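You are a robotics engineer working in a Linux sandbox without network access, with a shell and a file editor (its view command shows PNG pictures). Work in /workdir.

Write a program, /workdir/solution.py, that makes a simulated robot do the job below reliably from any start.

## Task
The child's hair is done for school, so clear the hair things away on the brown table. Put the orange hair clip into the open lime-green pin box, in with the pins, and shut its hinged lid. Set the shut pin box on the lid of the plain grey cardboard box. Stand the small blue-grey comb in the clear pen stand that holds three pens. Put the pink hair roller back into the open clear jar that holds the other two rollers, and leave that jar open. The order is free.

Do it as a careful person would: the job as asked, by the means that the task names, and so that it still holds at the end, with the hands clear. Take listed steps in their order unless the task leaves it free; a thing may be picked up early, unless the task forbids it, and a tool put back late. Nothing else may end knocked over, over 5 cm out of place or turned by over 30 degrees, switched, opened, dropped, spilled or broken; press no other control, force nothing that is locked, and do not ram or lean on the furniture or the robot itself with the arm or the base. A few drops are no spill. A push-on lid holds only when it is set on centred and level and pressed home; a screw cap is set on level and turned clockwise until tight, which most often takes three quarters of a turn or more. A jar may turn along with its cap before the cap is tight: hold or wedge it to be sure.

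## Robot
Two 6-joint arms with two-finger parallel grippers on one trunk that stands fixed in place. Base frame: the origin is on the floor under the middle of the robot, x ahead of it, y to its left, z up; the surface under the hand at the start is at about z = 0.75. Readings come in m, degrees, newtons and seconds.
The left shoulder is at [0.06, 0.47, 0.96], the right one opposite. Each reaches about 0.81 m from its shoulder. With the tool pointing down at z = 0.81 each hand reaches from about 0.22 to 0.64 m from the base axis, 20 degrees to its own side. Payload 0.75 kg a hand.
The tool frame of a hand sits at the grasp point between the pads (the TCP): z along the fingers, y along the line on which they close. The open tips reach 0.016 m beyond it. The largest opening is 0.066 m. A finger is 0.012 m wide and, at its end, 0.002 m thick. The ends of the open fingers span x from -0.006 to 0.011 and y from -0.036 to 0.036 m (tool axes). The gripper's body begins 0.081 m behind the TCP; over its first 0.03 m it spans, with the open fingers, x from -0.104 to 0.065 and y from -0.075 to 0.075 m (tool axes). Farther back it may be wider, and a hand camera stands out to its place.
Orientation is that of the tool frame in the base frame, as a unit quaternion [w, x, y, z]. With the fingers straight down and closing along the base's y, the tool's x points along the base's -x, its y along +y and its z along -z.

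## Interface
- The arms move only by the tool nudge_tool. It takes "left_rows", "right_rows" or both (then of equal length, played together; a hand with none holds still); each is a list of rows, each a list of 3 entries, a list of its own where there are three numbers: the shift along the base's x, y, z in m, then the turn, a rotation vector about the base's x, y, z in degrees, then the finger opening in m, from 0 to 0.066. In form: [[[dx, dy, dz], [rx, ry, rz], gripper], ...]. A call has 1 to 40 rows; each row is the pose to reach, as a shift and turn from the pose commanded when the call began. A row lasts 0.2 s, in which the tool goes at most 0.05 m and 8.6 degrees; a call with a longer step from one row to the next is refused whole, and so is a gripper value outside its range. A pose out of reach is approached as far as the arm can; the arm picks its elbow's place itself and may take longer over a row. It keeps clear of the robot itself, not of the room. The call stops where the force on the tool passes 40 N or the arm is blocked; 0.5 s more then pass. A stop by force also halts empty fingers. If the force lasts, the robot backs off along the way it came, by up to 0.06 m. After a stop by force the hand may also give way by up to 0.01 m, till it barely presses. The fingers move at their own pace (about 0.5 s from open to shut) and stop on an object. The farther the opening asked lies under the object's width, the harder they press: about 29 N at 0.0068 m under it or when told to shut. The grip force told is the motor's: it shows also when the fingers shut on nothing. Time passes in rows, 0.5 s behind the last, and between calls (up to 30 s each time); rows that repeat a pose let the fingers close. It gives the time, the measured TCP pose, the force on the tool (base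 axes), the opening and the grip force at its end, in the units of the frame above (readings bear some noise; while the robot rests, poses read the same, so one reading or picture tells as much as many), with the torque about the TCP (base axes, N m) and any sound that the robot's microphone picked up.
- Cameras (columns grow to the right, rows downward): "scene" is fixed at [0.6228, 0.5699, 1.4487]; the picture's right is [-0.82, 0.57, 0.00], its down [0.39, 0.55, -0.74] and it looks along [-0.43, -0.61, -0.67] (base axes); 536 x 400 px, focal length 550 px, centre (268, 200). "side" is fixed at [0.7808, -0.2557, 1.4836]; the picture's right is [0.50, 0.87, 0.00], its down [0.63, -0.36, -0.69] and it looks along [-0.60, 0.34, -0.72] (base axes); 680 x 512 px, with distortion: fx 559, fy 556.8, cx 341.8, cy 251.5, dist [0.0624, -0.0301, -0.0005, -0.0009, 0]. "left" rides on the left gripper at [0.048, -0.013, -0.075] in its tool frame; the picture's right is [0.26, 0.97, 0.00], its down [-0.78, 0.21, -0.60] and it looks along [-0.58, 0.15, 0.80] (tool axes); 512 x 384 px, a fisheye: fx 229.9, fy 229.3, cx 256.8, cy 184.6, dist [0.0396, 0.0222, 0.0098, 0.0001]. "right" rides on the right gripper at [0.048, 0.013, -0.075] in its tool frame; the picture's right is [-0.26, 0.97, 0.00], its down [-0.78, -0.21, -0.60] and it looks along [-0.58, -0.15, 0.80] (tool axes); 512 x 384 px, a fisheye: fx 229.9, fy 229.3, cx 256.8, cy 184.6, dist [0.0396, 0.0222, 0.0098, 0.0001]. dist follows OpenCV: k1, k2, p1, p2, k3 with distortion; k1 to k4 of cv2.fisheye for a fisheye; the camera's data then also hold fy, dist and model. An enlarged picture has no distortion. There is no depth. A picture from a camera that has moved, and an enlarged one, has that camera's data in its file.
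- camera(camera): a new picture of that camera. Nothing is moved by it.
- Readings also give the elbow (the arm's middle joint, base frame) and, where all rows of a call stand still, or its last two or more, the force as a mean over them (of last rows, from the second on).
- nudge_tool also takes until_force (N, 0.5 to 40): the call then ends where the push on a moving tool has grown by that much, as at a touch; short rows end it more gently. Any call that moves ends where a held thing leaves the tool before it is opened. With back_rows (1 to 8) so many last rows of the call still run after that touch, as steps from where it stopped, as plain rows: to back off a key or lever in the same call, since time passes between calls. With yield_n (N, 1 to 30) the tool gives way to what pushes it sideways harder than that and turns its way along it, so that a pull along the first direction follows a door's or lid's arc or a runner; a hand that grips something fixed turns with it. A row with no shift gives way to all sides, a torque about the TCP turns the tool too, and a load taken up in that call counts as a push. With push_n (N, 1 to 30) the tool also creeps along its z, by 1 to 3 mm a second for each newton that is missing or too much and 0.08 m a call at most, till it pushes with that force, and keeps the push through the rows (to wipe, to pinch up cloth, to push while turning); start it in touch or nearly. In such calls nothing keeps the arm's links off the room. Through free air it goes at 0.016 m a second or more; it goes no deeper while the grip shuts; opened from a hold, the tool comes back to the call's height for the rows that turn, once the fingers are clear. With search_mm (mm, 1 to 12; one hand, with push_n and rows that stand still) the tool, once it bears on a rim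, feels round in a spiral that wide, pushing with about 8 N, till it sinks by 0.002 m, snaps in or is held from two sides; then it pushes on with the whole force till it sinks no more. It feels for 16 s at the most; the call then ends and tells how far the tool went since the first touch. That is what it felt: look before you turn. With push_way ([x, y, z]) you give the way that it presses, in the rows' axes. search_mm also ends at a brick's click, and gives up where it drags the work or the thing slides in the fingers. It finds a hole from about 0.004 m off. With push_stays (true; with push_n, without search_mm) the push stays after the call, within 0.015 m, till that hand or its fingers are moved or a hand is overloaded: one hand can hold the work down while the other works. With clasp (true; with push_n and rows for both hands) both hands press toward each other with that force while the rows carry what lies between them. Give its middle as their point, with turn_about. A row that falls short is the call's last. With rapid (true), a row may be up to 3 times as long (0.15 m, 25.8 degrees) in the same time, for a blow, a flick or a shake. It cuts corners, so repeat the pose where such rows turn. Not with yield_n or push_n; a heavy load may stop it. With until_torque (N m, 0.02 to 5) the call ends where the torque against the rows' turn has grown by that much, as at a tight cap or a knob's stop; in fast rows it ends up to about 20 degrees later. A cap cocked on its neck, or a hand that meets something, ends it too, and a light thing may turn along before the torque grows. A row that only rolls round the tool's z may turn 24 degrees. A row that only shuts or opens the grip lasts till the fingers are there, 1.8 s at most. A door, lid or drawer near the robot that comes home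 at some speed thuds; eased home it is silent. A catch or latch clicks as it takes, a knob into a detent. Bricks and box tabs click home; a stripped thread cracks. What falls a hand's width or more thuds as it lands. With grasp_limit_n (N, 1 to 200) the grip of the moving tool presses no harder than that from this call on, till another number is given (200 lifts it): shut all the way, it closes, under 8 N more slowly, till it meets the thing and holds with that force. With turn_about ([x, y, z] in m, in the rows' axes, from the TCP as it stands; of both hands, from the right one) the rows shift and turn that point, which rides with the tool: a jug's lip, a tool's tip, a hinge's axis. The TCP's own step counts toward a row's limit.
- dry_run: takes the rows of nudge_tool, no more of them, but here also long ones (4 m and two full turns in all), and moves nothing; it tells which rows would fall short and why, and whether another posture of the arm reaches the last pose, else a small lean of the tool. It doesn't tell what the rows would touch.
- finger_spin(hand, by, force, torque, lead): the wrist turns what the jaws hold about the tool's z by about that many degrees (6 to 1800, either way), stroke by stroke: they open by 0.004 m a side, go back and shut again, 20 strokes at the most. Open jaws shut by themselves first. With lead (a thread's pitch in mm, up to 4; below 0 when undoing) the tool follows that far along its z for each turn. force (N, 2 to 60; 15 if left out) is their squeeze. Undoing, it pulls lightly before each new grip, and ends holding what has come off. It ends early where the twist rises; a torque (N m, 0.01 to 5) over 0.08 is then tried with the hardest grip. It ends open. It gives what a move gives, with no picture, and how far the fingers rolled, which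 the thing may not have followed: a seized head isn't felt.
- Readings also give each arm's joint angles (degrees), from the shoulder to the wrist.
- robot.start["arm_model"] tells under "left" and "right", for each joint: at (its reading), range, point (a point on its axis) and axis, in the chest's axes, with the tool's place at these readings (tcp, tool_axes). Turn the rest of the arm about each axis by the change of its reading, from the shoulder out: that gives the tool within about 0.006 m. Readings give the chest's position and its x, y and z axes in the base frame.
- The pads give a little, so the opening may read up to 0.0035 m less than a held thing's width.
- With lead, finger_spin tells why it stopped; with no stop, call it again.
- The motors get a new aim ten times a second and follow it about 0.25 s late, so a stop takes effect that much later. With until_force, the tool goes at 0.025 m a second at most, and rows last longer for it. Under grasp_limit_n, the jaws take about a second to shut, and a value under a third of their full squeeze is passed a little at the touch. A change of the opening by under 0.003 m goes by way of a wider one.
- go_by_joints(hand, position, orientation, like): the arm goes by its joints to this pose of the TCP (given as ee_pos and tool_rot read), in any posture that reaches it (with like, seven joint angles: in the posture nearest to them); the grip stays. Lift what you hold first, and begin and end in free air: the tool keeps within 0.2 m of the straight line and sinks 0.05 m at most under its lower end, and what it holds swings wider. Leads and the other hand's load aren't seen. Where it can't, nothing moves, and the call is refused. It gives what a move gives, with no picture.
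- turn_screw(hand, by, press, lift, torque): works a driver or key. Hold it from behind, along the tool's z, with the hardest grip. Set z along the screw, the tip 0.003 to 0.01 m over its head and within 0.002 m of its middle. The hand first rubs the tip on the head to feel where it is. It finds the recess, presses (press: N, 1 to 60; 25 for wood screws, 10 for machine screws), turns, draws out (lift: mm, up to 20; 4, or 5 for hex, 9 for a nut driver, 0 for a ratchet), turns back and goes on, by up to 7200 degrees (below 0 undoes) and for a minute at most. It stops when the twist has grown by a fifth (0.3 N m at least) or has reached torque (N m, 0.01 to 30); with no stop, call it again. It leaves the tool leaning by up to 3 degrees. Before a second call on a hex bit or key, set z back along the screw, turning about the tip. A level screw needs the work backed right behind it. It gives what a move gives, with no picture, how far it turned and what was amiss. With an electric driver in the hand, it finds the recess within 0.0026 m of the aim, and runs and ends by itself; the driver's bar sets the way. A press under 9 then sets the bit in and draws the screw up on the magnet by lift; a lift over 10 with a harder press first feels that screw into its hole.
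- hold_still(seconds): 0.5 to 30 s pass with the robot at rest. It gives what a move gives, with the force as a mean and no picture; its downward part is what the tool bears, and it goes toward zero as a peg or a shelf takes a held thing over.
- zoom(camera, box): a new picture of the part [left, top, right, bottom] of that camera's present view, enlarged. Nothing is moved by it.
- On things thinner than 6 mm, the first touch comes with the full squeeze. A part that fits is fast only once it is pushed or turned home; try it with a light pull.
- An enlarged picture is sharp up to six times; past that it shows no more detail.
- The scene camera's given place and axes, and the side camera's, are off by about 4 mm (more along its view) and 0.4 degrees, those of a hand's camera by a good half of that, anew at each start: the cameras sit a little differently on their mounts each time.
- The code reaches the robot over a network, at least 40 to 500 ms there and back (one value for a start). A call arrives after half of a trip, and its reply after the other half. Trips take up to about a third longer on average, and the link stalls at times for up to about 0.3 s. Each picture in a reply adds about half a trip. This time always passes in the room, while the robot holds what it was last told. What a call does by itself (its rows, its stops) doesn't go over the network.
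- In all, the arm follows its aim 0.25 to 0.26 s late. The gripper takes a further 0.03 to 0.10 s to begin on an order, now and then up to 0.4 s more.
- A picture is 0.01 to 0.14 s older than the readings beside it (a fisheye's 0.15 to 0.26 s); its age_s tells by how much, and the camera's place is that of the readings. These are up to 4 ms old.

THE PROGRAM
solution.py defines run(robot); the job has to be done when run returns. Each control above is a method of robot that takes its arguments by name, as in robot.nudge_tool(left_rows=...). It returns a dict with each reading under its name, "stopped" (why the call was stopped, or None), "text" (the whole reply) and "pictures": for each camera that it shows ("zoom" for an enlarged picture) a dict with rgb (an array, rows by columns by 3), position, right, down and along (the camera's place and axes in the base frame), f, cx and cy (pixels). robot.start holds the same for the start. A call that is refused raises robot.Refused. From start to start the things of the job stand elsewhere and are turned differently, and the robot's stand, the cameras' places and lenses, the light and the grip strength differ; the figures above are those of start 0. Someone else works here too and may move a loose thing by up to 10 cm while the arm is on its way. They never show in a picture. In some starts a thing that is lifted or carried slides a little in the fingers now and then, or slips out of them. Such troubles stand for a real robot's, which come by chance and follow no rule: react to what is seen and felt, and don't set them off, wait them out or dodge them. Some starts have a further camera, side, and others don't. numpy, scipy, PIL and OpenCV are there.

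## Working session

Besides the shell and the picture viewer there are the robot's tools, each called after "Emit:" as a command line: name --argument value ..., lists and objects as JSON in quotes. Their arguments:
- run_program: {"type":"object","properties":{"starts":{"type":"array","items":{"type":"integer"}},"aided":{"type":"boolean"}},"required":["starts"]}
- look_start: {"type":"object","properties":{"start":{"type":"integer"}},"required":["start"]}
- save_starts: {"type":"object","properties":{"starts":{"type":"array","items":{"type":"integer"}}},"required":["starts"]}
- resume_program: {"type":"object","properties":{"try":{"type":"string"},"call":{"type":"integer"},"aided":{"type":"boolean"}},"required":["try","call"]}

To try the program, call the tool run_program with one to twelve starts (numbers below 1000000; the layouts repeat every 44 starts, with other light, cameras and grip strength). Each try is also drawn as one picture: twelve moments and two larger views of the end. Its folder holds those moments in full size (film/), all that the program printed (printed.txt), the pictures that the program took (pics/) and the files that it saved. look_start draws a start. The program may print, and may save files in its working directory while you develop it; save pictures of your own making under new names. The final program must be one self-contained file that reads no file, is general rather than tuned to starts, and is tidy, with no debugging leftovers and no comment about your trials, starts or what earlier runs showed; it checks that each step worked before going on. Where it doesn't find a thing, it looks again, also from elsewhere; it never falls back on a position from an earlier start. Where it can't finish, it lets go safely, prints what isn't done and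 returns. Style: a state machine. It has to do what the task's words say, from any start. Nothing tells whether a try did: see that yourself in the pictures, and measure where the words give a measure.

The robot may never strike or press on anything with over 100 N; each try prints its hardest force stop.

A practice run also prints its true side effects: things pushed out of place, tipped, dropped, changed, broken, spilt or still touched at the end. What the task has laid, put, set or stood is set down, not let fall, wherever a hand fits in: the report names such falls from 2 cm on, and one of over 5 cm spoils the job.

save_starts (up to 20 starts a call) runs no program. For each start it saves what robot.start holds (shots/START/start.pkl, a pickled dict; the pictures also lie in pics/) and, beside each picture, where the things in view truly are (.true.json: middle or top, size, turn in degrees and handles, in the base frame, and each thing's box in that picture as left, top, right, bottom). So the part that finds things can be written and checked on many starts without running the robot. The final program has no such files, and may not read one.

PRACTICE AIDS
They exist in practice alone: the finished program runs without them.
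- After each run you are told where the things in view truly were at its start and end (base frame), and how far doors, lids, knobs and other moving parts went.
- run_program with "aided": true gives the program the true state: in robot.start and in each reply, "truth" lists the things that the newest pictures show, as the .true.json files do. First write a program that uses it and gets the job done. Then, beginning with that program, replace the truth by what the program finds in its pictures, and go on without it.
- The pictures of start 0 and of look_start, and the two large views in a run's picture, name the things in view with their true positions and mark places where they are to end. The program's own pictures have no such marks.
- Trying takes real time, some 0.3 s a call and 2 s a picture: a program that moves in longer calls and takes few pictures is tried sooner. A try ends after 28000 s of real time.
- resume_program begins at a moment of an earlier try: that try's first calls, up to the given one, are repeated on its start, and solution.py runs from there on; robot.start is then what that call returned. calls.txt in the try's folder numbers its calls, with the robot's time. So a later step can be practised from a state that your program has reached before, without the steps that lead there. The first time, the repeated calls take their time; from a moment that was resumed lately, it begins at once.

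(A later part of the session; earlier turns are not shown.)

View /workdir/v/ends071b.png

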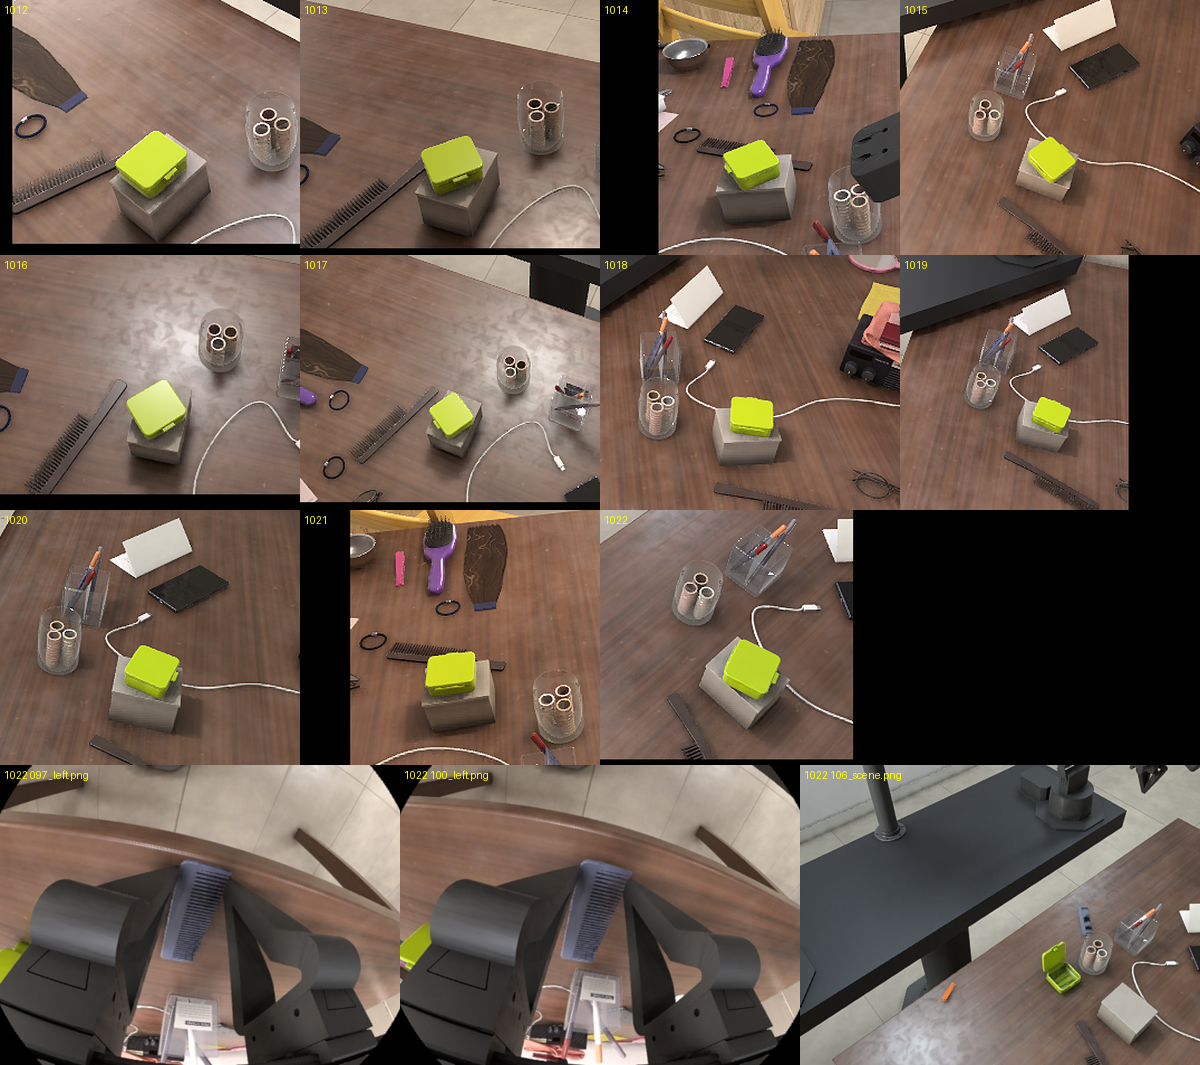

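Emit:
run_program --starts '[1023,1024,1025,1026,1027,1028,1029,1030,1031,1032,1033]'

```text
start 1023: the program ran to its end; ended at 536 s after 276 calls; force stops 0; side effects: none; picture: runs/072_start1023/film.png
truly, at the start (base frame, m): orange hair clip middle [0.504, -0.155, 0.751], turned -166.0 degrees; pin box middle [0.545, -0.055, 0.76], turned -164.0 degrees; pin box lid middle [0.555, -0.093, 0.799], turned to 101.1 degrees (shut 0.0, open 115.0); gift box lid middle [0.601, 0.092, 0.811], turned -45.0 degrees; fine comb middle [0.284, 0.001, 0.751], turned -45.0 degrees; pen stand middle [0.382, 0.142, 0.788], turned -45.0 degrees; hair roller middle [0.446, -0.102, 0.78], turned -178.0 degrees; roller jar middle [0.46, 0.036, 0.794], turned -45.0 degrees; pen middle [0.373, 0.141, 0.812], turned -42.0 degrees; pen middle [0.396, 0.118, 0.811], turned -46.0 degrees; pen middle [0.381, 0.157, 0.808], turned -44.0 degrees; hair roller middle [0.445, 0.04, 0.784], turned -99.0 degrees; hair roller middle [0.471, 0.046, 0.784], turned -99.0 degrees; charging plug middle [0.444, 0.225, 0.753], turned -174.0 degrees; orange hair clip jaw middle [0.501, -0.156, 0.758], turned to -0.0 degrees (shut 0.0, open 26.0); hair pin middle [0.541, -0.04, 0.755], turned -169.0 degrees
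truly, at the end (base frame, m): orange hair clip middle [0.601, 0.093, 0.825], turned -179.0 degrees; pin box middle [0.604, 0.093, 0.823], turned 180.0 degrees; pin box lid middle [0.604, 0.093, 0.837], turned to -0.0 degrees (shut 0.0, open 115.0); gift box lid middle [0.602, 0.092, 0.811], turned -45.0 degrees; fine comb middle [0.374, 0.128, 0.801], turned -44.0 degrees; pen stand middle [0.382, 0.142, 0.788], turned -45.0 degrees; hair roller middle [0.459, 0.024, 0.784], turned -174.0 degrees; roller jar middle [0.46, 0.036, 0.794], turned -45.0 degrees; folded notice middle [0.304, 0.366, 0.765], its own corners [[0.27, 0.282, 0.75], [0.295, 0.284, 0.807], [0.279, 0.443, 0.807], [0.253, 0.441, 0.75]], 53% lying open; phone middle [0.419, 0.352, 0.754], turned -174.0 degrees; pen middle [0.381, 0.157, 0.808], turned -44.0 degrees; charging plug middle [0.444, 0.225, 0.753], turned -174.0 degrees; pen middle [0.373, 0.141, 0.813], turned -41.0 degrees; pen middle [0.396, 0.118, 0.811], turned -45.0 degrees; right wardrobe door middle [-0.001, 0.811, 1.019], turned to 0.0 degrees (shut 0.0, open 88.0)
truly, parts that move: pin box lid turns from 0 (shut) to 115 (open) degrees: 101.1 at the start, -0 to 101.1 on the way, -0 at the end; orange hair clip jaw turns from 0 (shut) to 26 (open) degrees: -0 at the start, -0 to -0 on the way, -0 at the end; right wardrobe door turns from 0 (shut) to 88 (open) degrees: 0 at the start, 0 to 0 on the way, 0 at the end; card wallet flap turns from 0 (shut) to 170 (open) degrees: -0 at the start, -0 to -0 on the way, -0 at the end

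start 1024: the program ran to its end; ended at 480 s after 244 calls; force stops 0; side effects: none; picture: runs/072_start1024/film.png
truly, at the start (base frame, m): orange hair clip middle [0.375, -0.285, 0.751], turned -152.0 degrees; pin box middle [0.432, -0.003, 0.76], turned 86.0 degrees; pin box lid middle [0.392, 0.0, 0.799], turned to 101.1 degrees (shut 0.0, open 115.0); gift box lid middle [0.54, 0.04, 0.811], turned -90.0 degrees; fine comb middle [0.251, 0.2, 0.751], turned -90.0 degrees; pen stand middle [0.42, 0.23, 0.788], turned -90.0 degrees; hair roller middle [0.292, 0.074, 0.78], turned -41.0 degrees; roller jar middle [0.4, 0.1, 0.794], turned -90.0 degrees; orange hair clip jaw middle [0.373, -0.286, 0.758], turned to -0.0 degrees (shut 0.0, open 26.0); hair pin middle [0.418, -0.002, 0.755], turned 91.0 degrees; hair pin middle [0.432, -0.003, 0.755], turned 86.0 degrees; pen middle [0.413, 0.203, 0.811], turned -91.0 degrees; pen middle [0.413, 0.236, 0.812], turned -87.0 degrees; hair pin middle [0.446, -0.004, 0.755], turned 81.0 degrees; pen middle [0.43, 0.242, 0.808], turned -89.0 degrees; hair roller middle [0.392, 0.114, 0.784], turned -145.0 degrees
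truly, at the end (base frame, m): orange hair clip middle [0.544, 0.042, 0.82], turned 102.0 degrees; pin box middle [0.541, 0.042, 0.823], turned 74.0 degrees; pin box lid middle [0.542, 0.042, 0.837], turned to -0.0 degrees (shut 0.0, open 115.0); gift box lid middle [0.54, 0.041, 0.811], turned -90.0 degrees; fine comb middle [0.405, 0.226, 0.801], turned -88.0 degrees; pen stand middle [0.42, 0.23, 0.788], turned -90.0 degrees; hair roller middle [0.395, 0.088, 0.784], turned -26.0 degrees; roller jar middle [0.401, 0.099, 0.794], turned -90.0 degrees; pen middle [0.414, 0.236, 0.813], turned -86.0 degrees; pen middle [0.43, 0.242, 0.808], turned -89.0 degrees; folded notice middle [0.523, 0.444, 0.765], its own corners [[0.44, 0.408, 0.75], [0.46, 0.392, 0.807], [0.561, 0.516, 0.807], [0.541, 0.533, 0.75]], 53% lying open; pen middle [0.413, 0.203, 0.811], turned -91.0 degrees; hair piece middle [0.51, -0.325, 0.753], its own corners [[0.491, -0.185, 0.753], [0.471, -0.425, 0.753], [0.543, -0.465, 0.753], [0.529, -0.185, 0.753]], 100% lying open; hairbrush middle [0.598, -0.358, 0.77], turned -90.0 degrees; charging plug middle [0.524, 0.245, 0.753], turned 141.0 degrees; phone middle [0.596, 0.353, 0.754], turned 141.0 degrees
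truly, parts that move: pin box lid turns from 0 (shut) to 115 (open) degrees: 101.1 at the start, 0 to 101.1 on the way, -0 at the end; orange hair clip jaw turns from 0 (shut) to 26 (open) degrees: -0 at the start, -0 to -0 on the way, -0 at the end; section clip jaw turns from 0 (shut) to 26 (open) degrees: -0 at the start, -0 to -0 on the way, -0 at the end

start 1025: the program ran to its end; ended at 497 s after 238 calls; force stops 0; side effects: none; picture: runs/072_start1025/film.png
truly, at the start (base frame, m): orange hair clip middle [0.472, -0.111, 0.751], turned -41.0 degrees; pin box middle [0.577, -0.02, 0.76], turned -11.0 degrees; pin box lid middle [0.585, 0.019, 0.799], turned to 101.1 degrees (shut 0.0, open 115.0); gift box lid middle [0.601, 0.163, 0.811], turned -45.0 degrees; fine comb middle [0.284, 0.071, 0.751], turned -45.0 degrees; pen stand middle [0.382, 0.212, 0.788], turned -45.0 degrees; hair roller middle [0.399, -0.086, 0.78], turned -3.0 degrees; roller jar middle [0.46, 0.106, 0.794], turned -45.0 degrees; pen middle [0.373, 0.211, 0.812], turned -42.0 degrees; pen middle [0.396, 0.188, 0.811], turned -46.0 degrees; pen middle [0.381, 0.228, 0.808], turned -44.0 degrees; hair roller middle [0.445, 0.11, 0.784], turned -100.0 degrees; hair roller middle [0.471, 0.117, 0.784], turned -100.0 degrees; charging plug middle [0.445, 0.296, 0.753], turned -174.0 degrees; orange hair clip jaw middle [0.474, -0.113, 0.758], turned to -0.0 degrees (shut 0.0, open 26.0); gift box middle [0.601, 0.163, 0.779], turned -45.0 degrees
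truly, at the end (base frame, m): orange hair clip middle [0.605, 0.161, 0.82], turned 58.0 degrees; pin box middle [0.605, 0.162, 0.823], turned 15.0 degrees; pin box lid middle [0.605, 0.162, 0.837], turned to -0.0 degrees (shut 0.0, open 115.0); gift box lid middle [0.601, 0.163, 0.811], turned -45.0 degrees; fine comb middle [0.376, 0.197, 0.804], turned -46.0 degrees; pen stand middle [0.382, 0.212, 0.788], turned -45.0 degrees; hair roller middle [0.463, 0.093, 0.784], turned -18.0 degrees; roller jar middle [0.462, 0.106, 0.794], turned -45.0 degrees; folded notice middle [0.304, 0.436, 0.765], its own corners [[0.27, 0.352, 0.75], [0.295, 0.355, 0.807], [0.279, 0.514, 0.807], [0.253, 0.511, 0.75]], 53% lying open; phone middle [0.419, 0.423, 0.754], turned -174.0 degrees; pen middle [0.381, 0.228, 0.808], turned -44.0 degrees; pen middle [0.373, 0.212, 0.813], turned -41.0 degrees; charging plug middle [0.445, 0.296, 0.753], turned -174.0 degrees; pen middle [0.396, 0.188, 0.812], turned -47.0 degrees
truly, parts that move: pin box lid turns from 0 (shut) to 115 (open) degrees: 101.1 at the start, 0 to 101.5 on the way, -0 at the end; orange hair clip jaw turns from 0 (shut) to 26 (open) degrees: -0 at the start, -0 to -0 on the way, -0 at the end

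start 1026: the program ran to its end; ended at 387 s after 201 calls; force stops 0; side effects: none; picture: runs/072_start1026/film.png
truly, at the start (base frame, m): orange hair clip middle [0.377, -0.177, 0.751], turned -176.0 degrees; pin box middle [0.378, -0.046, 0.76], turned 43.0 degrees; pin box lid middle [0.351, -0.017, 0.799], turned to 101.1 degrees (shut 0.0, open 115.0); gift box lid middle [0.54, 0.04, 0.811], turned -90.0 degrees; fine comb middle [0.251, 0.2, 0.751], turned -90.0 degrees; pen stand middle [0.42, 0.23, 0.788], turned -90.0 degrees; hair roller middle [0.249, 0.016, 0.78], turned -180.0 degrees; roller jar middle [0.4, 0.1, 0.794], turned -90.0 degrees; pen middle [0.413, 0.203, 0.811], turned -91.0 degrees; pen middle [0.413, 0.236, 0.812], turned -87.0 degrees; pen middle [0.43, 0.242, 0.808], turned -89.0 degrees; hair roller middle [0.392, 0.114, 0.784], turned -145.0 degrees; hair roller middle [0.415, 0.1, 0.784], turned -145.0 degrees; charging plug middle [0.524, 0.245, 0.753], turned 141.0 degrees; gift box middle [0.54, 0.04, 0.779], turned -90.0 degrees; orange hair clip jaw middle [0.374, -0.177, 0.758], turned to -0.0 degrees (shut 0.0, open 26.0)
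truly, at the end (base frame, m): orange hair clip middle [0.541, 0.041, 0.82], turned 149.0 degrees; pin box middle [0.541, 0.041, 0.823], turned 14.0 degrees; pin box lid middle [0.541, 0.041, 0.837], turned to -0.0 degrees (shut 0.0, open 115.0); gift box lid middle [0.54, 0.04, 0.811], turned -90.0 degrees; fine comb middle [0.405, 0.224, 0.801], turned -89.0 degrees; pen stand middle [0.42, 0.23, 0.788], turned -90.0 degrees; hair roller middle [0.395, 0.085, 0.784], turned -179.0 degrees; roller jar middle [0.403, 0.098, 0.794], turned -89.0 degrees; pen middle [0.414, 0.236, 0.813], turned -85.0 degrees; pen middle [0.43, 0.242, 0.808], turned -89.0 degrees; folded notice middle [0.523, 0.444, 0.765], its own corners [[0.44, 0.408, 0.75], [0.46, 0.392, 0.807], [0.561, 0.516, 0.807], [0.541, 0.533, 0.75]], 53% lying open; pen middle [0.414, 0.203, 0.812], turned -92.0 degrees; hair piece middle [0.51, -0.325, 0.753], its own corners [[0.491, -0.185, 0.753], [0.471, -0.425, 0.753], [0.543, -0.465, 0.753], [0.529, -0.185, 0.753]], 100% lying open; hairbrush middle [0.598, -0.358, 0.77], turned -90.0 degrees; charging plug middle [0.524, 0.245, 0.753], turned 141.0 degrees; phone middle [0.596, 0.353, 0.754], turned 141.0 degrees
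truly, parts that move: pin box lid turns from 0 (shut) to 115 (open) degrees: 101.1 at the start, -0 to 101.1 on the way, -0 at the end; orange hair clip jaw turns from 0 (shut) to 26 (open) degrees: -0 at the start, -0 to -0 on the way, -0 at the end; section clip jaw turns from 0 (shut) to 26 (open) degrees: -0 at the start, -0 to -0 on the way, -0 at the end

start 1027: the program ran to its end; ended at 392 s after 190 calls; force stops 0; side effects: none; picture: runs/072_start1027/film.png
truly, at the start (base frame, m): orange hair clip middle [0.451, -0.162, 0.751], turned -97.0 degrees; pin box middle [0.415, -0.081, 0.76], turned 25.0 degrees; pin box lid middle [0.399, -0.045, 0.799], turned to 101.1 degrees (shut 0.0, open 115.0); gift box lid middle [0.54, 0.04, 0.811], turned -90.0 degrees; fine comb middle [0.251, 0.2, 0.751], turned -90.0 degrees; pen stand middle [0.42, 0.23, 0.788], turned -90.0 degrees; hair roller middle [0.312, -0.008, 0.78], turned -148.0 degrees; roller jar middle [0.4, 0.1, 0.794], turned -90.0 degrees; pen middle [0.413, 0.203, 0.811], turned -91.0 degrees; pen middle [0.413, 0.236, 0.812], turned -87.0 degrees; hair roller middle [0.392, 0.114, 0.784], turned -145.0 degrees; pen middle [0.43, 0.242, 0.808], turned -89.0 degrees; hair roller middle [0.415, 0.1, 0.784], turned -145.0 degrees; hair pin middle [0.421, -0.095, 0.755], turned 20.0 degrees; hair pin middle [0.415, -0.082, 0.755], turned 25.0 degrees; hair pin middle [0.41, -0.069, 0.755], turned 30.0 degrees
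truly, at the end (base frame, m): orange hair clip middle [0.541, 0.044, 0.82], turned -30.0 degrees; pin box middle [0.54, 0.044, 0.823], turned 15.0 degrees; pin box lid middle [0.54, 0.044, 0.837], turned to -0.0 degrees (shut 0.0, open 115.0); gift box lid middle [0.54, 0.04, 0.811], turned -90.0 degrees; fine comb middle [0.404, 0.224, 0.801], turned -90.0 degrees; pen stand middle [0.42, 0.23, 0.788], turned -90.0 degrees; hair roller middle [0.394, 0.089, 0.784], turned -163.0 degrees; roller jar middle [0.4, 0.1, 0.794], turned -90.0 degrees; pen middle [0.414, 0.236, 0.813], turned -86.0 degrees; pen middle [0.43, 0.242, 0.808], turned -89.0 degrees; folded notice middle [0.523, 0.444, 0.765], its own corners [[0.44, 0.408, 0.75], [0.46, 0.392, 0.807], [0.561, 0.516, 0.807], [0.541, 0.533, 0.75]], 53% lying open; pen middle [0.413, 0.203, 0.812], turned -92.0 degrees; hair piece middle [0.51, -0.325, 0.753], its own corners [[0.491, -0.185, 0.753], [0.471, -0.425, 0.753], [0.543, -0.465, 0.753], [0.529, -0.185, 0.753]], 100% lying open; hairbrush middle [0.598, -0.358, 0.77], turned -90.0 degrees; charging plug middle [0.524, 0.245, 0.753], turned 141.0 degrees; phone middle [0.596, 0.353, 0.754], turned 141.0 degrees
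truly, parts that move: pin box lid turns from 0 (shut) to 115 (open) degrees: 101.1 at the start, 0 to 101.1 on the way, -0 at the end; orange hair clip jaw turns from 0 (shut) to 26 (open) degrees: -0 at the start, -0 to -0 on the way, -0 at the end; section clip jaw turns from 0 (shut) to 26 (open) degrees: -0 at the start, -0 to -0 on the way, -0 at the end

start 1028: the program ran to its end; ended at 394 s after 196 calls; force stops 0; side effects: none; picture: runs/072_start1028/film.png
truly, at the start (base frame, m): orange hair clip middle [0.43, -0.106, 0.751], turned 165.0 degrees; pin box middle [0.308, -0.132, 0.76], turned 108.0 degrees; pin box lid middle [0.271, -0.145, 0.799], turned to 101.1 degrees (shut 0.0, open 115.0); gift box lid middle [0.54, 0.04, 0.811], turned -90.0 degrees; fine comb middle [0.251, 0.2, 0.751], turned -90.0 degrees; pen stand middle [0.42, 0.23, 0.788], turned -90.0 degrees; hair roller middle [0.226, -0.026, 0.78], turned -167.0 degrees; roller jar middle [0.4, 0.1, 0.794], turned -90.0 degrees; hair roller middle [0.392, 0.113, 0.784], turned -145.0 degrees; hair roller middle [0.416, 0.1, 0.784], turned -145.0 degrees; pen middle [0.413, 0.203, 0.811], turned -91.0 degrees; pen middle [0.413, 0.236, 0.812], turned -87.0 degrees; pen middle [0.43, 0.242, 0.808], turned -89.0 degrees; gift box middle [0.54, 0.04, 0.779], turned -90.0 degrees; orange hair clip jaw middle [0.427, -0.105, 0.758], turned to -0.0 degrees (shut 0.0, open 26.0); hair pin middle [0.296, -0.136, 0.755], turned 113.0 degrees
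truly, at the end (base frame, m): orange hair clip middle [0.542, 0.04, 0.82], turned -150.0 degrees; pin box middle [0.542, 0.041, 0.823], turned 75.0 degrees; pin box lid middle [0.542, 0.041, 0.837], turned to -0.0 degrees (shut 0.0, open 115.0); gift box lid middle [0.54, 0.04, 0.811], turned -90.0 degrees; fine comb middle [0.405, 0.225, 0.801], turned -89.0 degrees; pen stand middle [0.42, 0.23, 0.788], turned -90.0 degrees; hair roller middle [0.394, 0.087, 0.784], turned -137.0 degrees; roller jar middle [0.401, 0.099, 0.794], turned -89.0 degrees; pen middle [0.414, 0.234, 0.812], turned -84.0 degrees; pen middle [0.43, 0.242, 0.808], turned -89.0 degrees; folded notice middle [0.524, 0.443, 0.765], its own corners [[0.44, 0.408, 0.75], [0.46, 0.392, 0.807], [0.561, 0.516, 0.807], [0.541, 0.533, 0.75]], 53% lying open; pen middle [0.413, 0.203, 0.811], turned -91.0 degrees; hair piece middle [0.51, -0.325, 0.753], its own corners [[0.491, -0.185, 0.753], [0.471, -0.425, 0.753], [0.543, -0.465, 0.753], [0.529, -0.185, 0.753]], 100% lying open; hairbrush middle [0.598, -0.358, 0.77], turned -90.0 degrees; charging plug middle [0.524, 0.245, 0.753], turned 141.0 degrees; phone middle [0.596, 0.352, 0.754], turned 141.0 degrees
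truly, parts that move: pin box lid turns from 0 (shut) to 115 (open) degrees: 101.1 at the start, -0 to 101.1 on the way, -0 at the end; orange hair clip jaw turns from 0 (shut) to 26 (open) degrees: -0 at the start, -0 to -0 on the way, -0 at the end; section clip jaw turns from 0 (shut) to 26 (open) degrees: -0 at the start, -0 to -0 on the way, -0 at the end

start 1029: the program ran to its end; ended at 482 s after 230 calls; force stops 0; side effects: none; picture: runs/072_start1029/film.png
truly, at the start (base frame, m): orange hair clip middle [0.442, -0.1, 0.751], turned -122.0 degrees; pin box middle [0.558, 0.03, 0.76], turned -61.0 degrees; pin box lid middle [0.592, 0.049, 0.799], turned to 101.1 degrees (shut 0.0, open 115.0); gift box lid middle [0.566, 0.198, 0.811], turned -45.0 degrees; fine comb middle [0.248, 0.107, 0.751], turned -45.0 degrees; pen stand middle [0.346, 0.248, 0.788], turned -45.0 degrees; hair roller middle [0.489, -0.051, 0.78], turned -106.0 degrees; roller jar middle [0.424, 0.142, 0.794], turned -45.0 degrees; pen middle [0.36, 0.224, 0.811], turned -46.0 degrees; pen middle [0.337, 0.247, 0.812], turned -42.0 degrees; pen middle [0.345, 0.263, 0.808], turned -44.0 degrees; orange hair clip jaw middle [0.441, -0.102, 0.758], turned to -0.0 degrees (shut 0.0, open 26.0); hair roller middle [0.409, 0.146, 0.784], turned -99.0 degrees; hair roller middle [0.435, 0.152, 0.784], turned -99.0 degrees; hair pin middle [0.545, 0.023, 0.755], turned -66.0 degrees; charging plug middle [0.409, 0.331, 0.753], turned -174.0 degrees
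truly, at the end (base frame, m): orange hair clip middle [0.57, 0.198, 0.82], turned 2.0 degrees; pin box middle [0.571, 0.199, 0.823], turned -44.0 degrees; pin box lid middle [0.571, 0.199, 0.837], turned to -0.0 degrees (shut 0.0, open 115.0); gift box lid middle [0.566, 0.198, 0.811], turned -45.0 degrees; fine comb middle [0.341, 0.232, 0.805], turned -45.0 degrees; pen stand middle [0.346, 0.248, 0.788], turned -45.0 degrees; hair roller middle [0.43, 0.127, 0.784], turned -124.0 degrees; roller jar middle [0.426, 0.143, 0.794], turned -45.0 degrees; folded notice middle [0.268, 0.472, 0.765], its own corners [[0.234, 0.388, 0.75], [0.26, 0.39, 0.807], [0.243, 0.55, 0.807], [0.218, 0.547, 0.75]], 53% lying open; phone middle [0.384, 0.458, 0.754], turned -174.0 degrees; pen middle [0.345, 0.263, 0.808], turned -44.0 degrees; pen middle [0.338, 0.247, 0.813], turned -41.0 degrees; charging plug middle [0.409, 0.331, 0.753], turned -174.0 degrees; pen middle [0.361, 0.224, 0.812], turned -48.0 degrees; hair roller middle [0.411, 0.146, 0.784], turned -99.0 degrees; radio tuning knob middle [0.627, 0.478, 0.777], turned to 0.0 degrees (shut 0.0, open 270.0)
truly, parts that move: pin box lid turns from 0 (shut) to 115 (open) degrees: 101.1 at the start, -0 to 101.1 on the way, -0 at the end; orange hair clip jaw turns from 0 (shut) to 26 (open) degrees: -0 at the start, -0 to -0 on the way, -0 at the end; radio tuning knob turns from 0 (shut) to 270 (open) degrees: 0 at the start, 0 to 0 on the way, 0 at the end

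start 1030: the program ran to its end; ended at 548 s after 273 calls; force stops 0; side effects: none; picture: runs/072_start1030/film.png
truly, at the start (base frame, m): orange hair clip middle [0.663, -0.113, 0.751], turned 2.0 degrees; pin box middle [0.541, -0.047, 0.76], turned -142.0 degrees; pin box lid middle [0.566, -0.079, 0.799], turned to 101.1 degrees (shut 0.0, open 115.0); gift box lid middle [0.601, 0.092, 0.811], turned -45.0 degrees; fine comb middle [0.284, 0.001, 0.751], turned -45.0 degrees; pen stand middle [0.382, 0.141, 0.788], turned -45.0 degrees; hair roller middle [0.55, -0.146, 0.78], turned 56.0 degrees; roller jar middle [0.46, 0.035, 0.794], turned -45.0 degrees; pen middle [0.373, 0.141, 0.812], turned -42.0 degrees; pen middle [0.381, 0.157, 0.808], turned -44.0 degrees; pen middle [0.396, 0.118, 0.811], turned -46.0 degrees; hair roller middle [0.445, 0.04, 0.784], turned -100.0 degrees; hair roller middle [0.471, 0.046, 0.784], turned -100.0 degrees; charging plug middle [0.445, 0.225, 0.753], turned -174.0 degrees; folded notice middle [0.304, 0.366, 0.765], its own corners [[0.27, 0.282, 0.75], [0.295, 0.284, 0.807], [0.279, 0.443, 0.807], [0.253, 0.441, 0.75]], 53% lying open; phone middle [0.419, 0.352, 0.754], turned -174.0 degrees
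truly, at the end (base frame, m): orange hair clip middle [0.607, 0.094, 0.82], turned 106.0 degrees; pin box middle [0.604, 0.093, 0.823], turned -29.0 degrees; pin box lid middle [0.604, 0.092, 0.837], turned to -0.0 degrees (shut 0.0, open 115.0); gift box lid middle [0.601, 0.092, 0.811], turned -45.0 degrees; fine comb middle [0.374, 0.127, 0.801], turned -44.0 degrees; pen stand middle [0.382, 0.141, 0.788], turned -45.0 degrees; hair roller middle [0.463, 0.022, 0.784], turned 85.0 degrees; roller jar middle [0.46, 0.035, 0.794], turned -45.0 degrees; folded notice middle [0.304, 0.366, 0.765], its own corners [[0.27, 0.282, 0.75], [0.295, 0.284, 0.807], [0.279, 0.443, 0.807], [0.253, 0.441, 0.75]], 53% lying open; phone middle [0.419, 0.352, 0.754], turned -174.0 degrees; pen middle [0.381, 0.157, 0.808], turned -44.0 degrees; charging plug middle [0.445, 0.225, 0.753], turned -174.0 degrees; pen middle [0.373, 0.141, 0.813], turned -41.0 degrees; pen middle [0.396, 0.118, 0.811], turned -48.0 degrees; right wardrobe door middle [-0.001, 0.811, 1.019], turned to 0.0 degrees (shut 0.0, open 88.0)
truly, parts that move: pin box lid turns from 0 (shut) to 115 (open) degrees: 101.1 at the start, -0 to 102.2 on the way, -0 at the end; right wardrobe door turns from 0 (shut) to 88 (open) degrees: 0 at the start, 0 to 0 on the way, 0 at the end; orange hair clip jaw turns from 0 (shut) to 26 (open) degrees: -0 at the start, -0 to -0 on the way, -0 at the end; card wallet flap turns from 0 (shut) to 170 (open) degrees: -0 at the start, -0 to -0 on the way, -0 at the end

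start 1031: the program ran to its end; ended at 514 s after 269 calls; force stops 0; side effects: none; picture: runs/072_start1031/film.png
truly, at the start (base frame, m): orange hair clip middle [0.595, -0.201, 0.751], turned -27.0 degrees; pin box middle [0.646, -0.164, 0.76], turned -18.0 degrees; pin box lid middle [0.657, -0.126, 0.799], turned to 101.1 degrees (shut 0.0, open 115.0); gift box lid middle [0.601, 0.092, 0.811], turned -45.0 degrees; fine comb middle [0.284, 0.001, 0.751], turned -45.0 degrees; pen stand middle [0.382, 0.141, 0.788], turned -45.0 degrees; hair roller middle [0.477, -0.148, 0.78], turned 171.0 degrees; roller jar middle [0.46, 0.035, 0.794], turned -45.0 degrees; pen middle [0.373, 0.141, 0.812], turned -42.0 degrees; pen middle [0.396, 0.118, 0.811], turned -46.0 degrees; pen middle [0.381, 0.157, 0.808], turned -44.0 degrees; hair roller middle [0.445, 0.04, 0.784], turned -100.0 degrees; hair roller middle [0.471, 0.046, 0.784], turned -100.0 degrees; charging plug middle [0.445, 0.225, 0.753], turned -174.0 degrees; gift box middle [0.601, 0.092, 0.779], turned -45.0 degrees; folded notice middle [0.304, 0.366, 0.765], its own corners [[0.27, 0.282, 0.75], [0.295, 0.284, 0.807], [0.279, 0.443, 0.807], [0.253, 0.441, 0.75]], 53% lying open
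truly, at the end (base frame, m): orange hair clip middle [0.604, 0.092, 0.82], turned 44.0 degrees; pin box middle [0.604, 0.092, 0.823], turned 0.0 degrees; pin box lid middle [0.604, 0.091, 0.837], turned to -0.0 degrees (shut 0.0, open 115.0); gift box lid middle [0.602, 0.092, 0.811], turned -45.0 degrees; fine comb middle [0.376, 0.126, 0.801], turned -45.0 degrees; pen stand middle [0.382, 0.141, 0.788], turned -45.0 degrees; hair roller middle [0.466, 0.022, 0.784], turned 172.0 degrees; roller jar middle [0.461, 0.035, 0.794], turned -44.0 degrees; folded notice middle [0.304, 0.366, 0.765], its own corners [[0.27, 0.282, 0.75], [0.295, 0.284, 0.807], [0.279, 0.443, 0.807], [0.253, 0.441, 0.75]], 53% lying open; phone middle [0.419, 0.352, 0.754], turned -174.0 degrees; pen middle [0.381, 0.157, 0.808], turned -44.0 degrees; charging plug middle [0.445, 0.225, 0.753], turned -174.0 degrees; pen middle [0.373, 0.141, 0.813], turned -41.0 degrees; pen middle [0.396, 0.117, 0.811], turned -47.0 degrees; right wardrobe door middle [-0.001, 0.811, 1.019], turned to 0.0 degrees (shut 0.0, open 88.0)
truly, parts that move: pin box lid turns from 0 (shut) to 115 (open) degrees: 101.1 at the start, 0 to 101.3 on the way, -0 at the end; right wardrobe door turns from 0 (shut) to 88 (open) degrees: 0 at the start, 0 to 0 on the way, 0 at the end; orange hair clip jaw turns from 0 (shut) to 26 (open) degrees: -0 at the start, -0 to -0 on the way, -0 at the end; card wallet flap turns from 0 (shut) to 170 (open) degrees: -0 at the start, -0 to -0 on the way, -0 at the end

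start 1032: the program ran to its end; ended at 538 s after 273 calls; force stops 0; side effects: none; picture: runs/072_start1032/film.png
truly, at the start (base frame, m): orange hair clip middle [0.659, -0.223, 0.751], turned -172.0 degrees; pin box middle [0.537, -0.033, 0.76], turned 121.0 degrees; pin box lid middle [0.503, -0.053, 0.799], turned to 101.1 degrees (shut 0.0, open 115.0); gift box lid middle [0.601, 0.092, 0.811], turned -45.0 degrees; fine comb middle [0.284, 0.001, 0.751], turned -45.0 degrees; pen stand middle [0.382, 0.141, 0.788], turned -45.0 degrees; hair roller middle [0.457, -0.088, 0.78], turned 52.0 degrees; roller jar middle [0.46, 0.035, 0.794], turned -45.0 degrees; pen middle [0.373, 0.141, 0.812], turned -42.0 degrees; pen middle [0.381, 0.157, 0.808], turned -44.0 degrees; pen middle [0.396, 0.118, 0.811], turned -46.0 degrees; hair roller middle [0.445, 0.04, 0.784], turned -100.0 degrees; hair roller middle [0.471, 0.046, 0.784], turned -100.0 degrees; charging plug middle [0.445, 0.225, 0.753], turned -174.0 degrees; hair pin middle [0.525, -0.039, 0.755], turned 126.0 degrees; folded notice middle [0.304, 0.366, 0.765], its own corners [[0.27, 0.282, 0.75], [0.295, 0.284, 0.807], [0.279, 0.443, 0.807], [0.253, 0.441, 0.75]], 53% lying open
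truly, at the end (base frame, m): orange hair clip middle [0.604, 0.095, 0.82], turned 180.0 degrees; pin box middle [0.606, 0.089, 0.823], turned -180.0 degrees; pin box lid middle [0.606, 0.09, 0.837], turned to -0.0 degrees (shut 0.0, open 115.0); gift box lid middle [0.601, 0.092, 0.811], turned -45.0 degrees; fine comb middle [0.378, 0.125, 0.805], turned -45.0 degrees; pen stand middle [0.382, 0.141, 0.788], turned -45.0 degrees; hair roller middle [0.464, 0.023, 0.784], turned 66.0 degrees; roller jar middle [0.46, 0.036, 0.794], turned -44.0 degrees; folded notice middle [0.304, 0.366, 0.765], its own corners [[0.27, 0.282, 0.75], [0.295, 0.284, 0.807], [0.279, 0.443, 0.807], [0.253, 0.441, 0.75]], 53% lying open; phone middle [0.419, 0.352, 0.754], turned -174.0 degrees; pen middle [0.381, 0.157, 0.808], turned -44.0 degrees; charging plug middle [0.445, 0.225, 0.753], turned -174.0 degrees; pen middle [0.373, 0.141, 0.813], turned -41.0 degrees; pen middle [0.396, 0.118, 0.812], turned -46.0 degrees; right wardrobe door middle [-0.001, 0.811, 1.019], turned to 0.0 degrees (shut 0.0, open 88.0)
truly, parts that move: pin box lid turns from 0 (shut) to 115 (open) degrees: 101.1 at the start, -0 to 106 on the way, -0 at the end; right wardrobe door turns from 0 (shut) to 88 (open) degrees: 0 at the start, 0 to 0 on the way, 0 at the end; orange hair clip jaw turns from 0 (shut) to 26 (open) degrees: -0 at the start, -0 to -0 on the way, -0 at the end; card wallet flap turns from 0 (shut) to 170 (open) degrees: -0 at the start, -0 to -0 on the way, -0 at the end

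start 1033: the program ran to its end; ended at 529 s after 234 calls; force stops 0; side effects: none; picture: runs/072_start1033/film.png
truly, at the start (base frame, m): orange hair clip middle [0.397, -0.188, 0.751], turned 66.0 degrees; pin box middle [0.332, -0.167, 0.76], turned 105.0 degrees; pin box lid middle [0.294, -0.178, 0.799], turned to 101.1 degrees (shut 0.0, open 115.0); gift box lid middle [0.54, -0.06, 0.811], turned -90.0 degrees; fine comb middle [0.251, 0.1, 0.751], turned -90.0 degrees; pen stand middle [0.42, 0.13, 0.788], turned -90.0 degrees; hair roller middle [0.232, -0.18, 0.78], turned -22.0 degrees; roller jar middle [0.4, 0.0, 0.794], turned -90.0 degrees; pen middle [0.413, 0.103, 0.811], turned -91.0 degrees; pen middle [0.413, 0.136, 0.812], turned -87.0 degrees; pen middle [0.43, 0.142, 0.808], turned -89.0 degrees; hair roller middle [0.392, 0.014, 0.784], turned -145.0 degrees; hair roller middle [0.415, 0.0, 0.784], turned -145.0 degrees; orange hair clip jaw middle [0.398, -0.186, 0.758], turned to -0.0 degrees (shut 0.0, open 26.0); hair pin middle [0.347, -0.164, 0.755], turned 100.0 degrees; hair pin middle [0.333, -0.167, 0.755], turned 105.0 degrees
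truly, at the end (base frame, m): orange hair clip middle [0.538, -0.06, 0.819], turned -90.0 degrees; pin box middle [0.543, -0.059, 0.823], turned 89.0 degrees; pin box lid middle [0.544, -0.059, 0.837], turned to -0.0 degrees (shut 0.0, open 115.0); gift box lid middle [0.54, -0.06, 0.811], turned -90.0 degrees; fine comb middle [0.405, 0.124, 0.801], turned -89.0 degrees; pen stand middle [0.42, 0.13, 0.788], turned -90.0 degrees; hair roller middle [0.393, -0.01, 0.784], turned -36.0 degrees; roller jar middle [0.4, 0.0, 0.794], turned -90.0 degrees; hair piece middle [0.51, -0.425, 0.753], its own corners [[0.491, -0.285, 0.753], [0.471, -0.525, 0.753], [0.543, -0.565, 0.753], [0.529, -0.285, 0.753]], 100% lying open; folded notice middle [0.523, 0.344, 0.765], its own corners [[0.44, 0.308, 0.75], [0.46, 0.292, 0.807], [0.561, 0.416, 0.807], [0.541, 0.433, 0.75]], 53% lying open; hairbrush middle [0.598, -0.458, 0.77], turned -90.0 degrees; pen middle [0.414, 0.136, 0.813], turned -86.0 degrees; pen middle [0.43, 0.142, 0.808], turned -89.0 degrees; hair band crimp middle [0.575, -0.319, 0.753], turned -90.0 degrees; hair band middle [0.575, -0.302, 0.752]; pen middle [0.413, 0.103, 0.811], turned -91.0 degrees
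truly, parts that move: pin box lid turns from 0 (shut) to 115 (open) degrees: 101.1 at the start, 0 to 101.1 on the way, -0 at the end; orange hair clip jaw turns from 0 (shut) to 26 (open) degrees: -0 at the start, -0 to -0 on the way, -0 at the end
```

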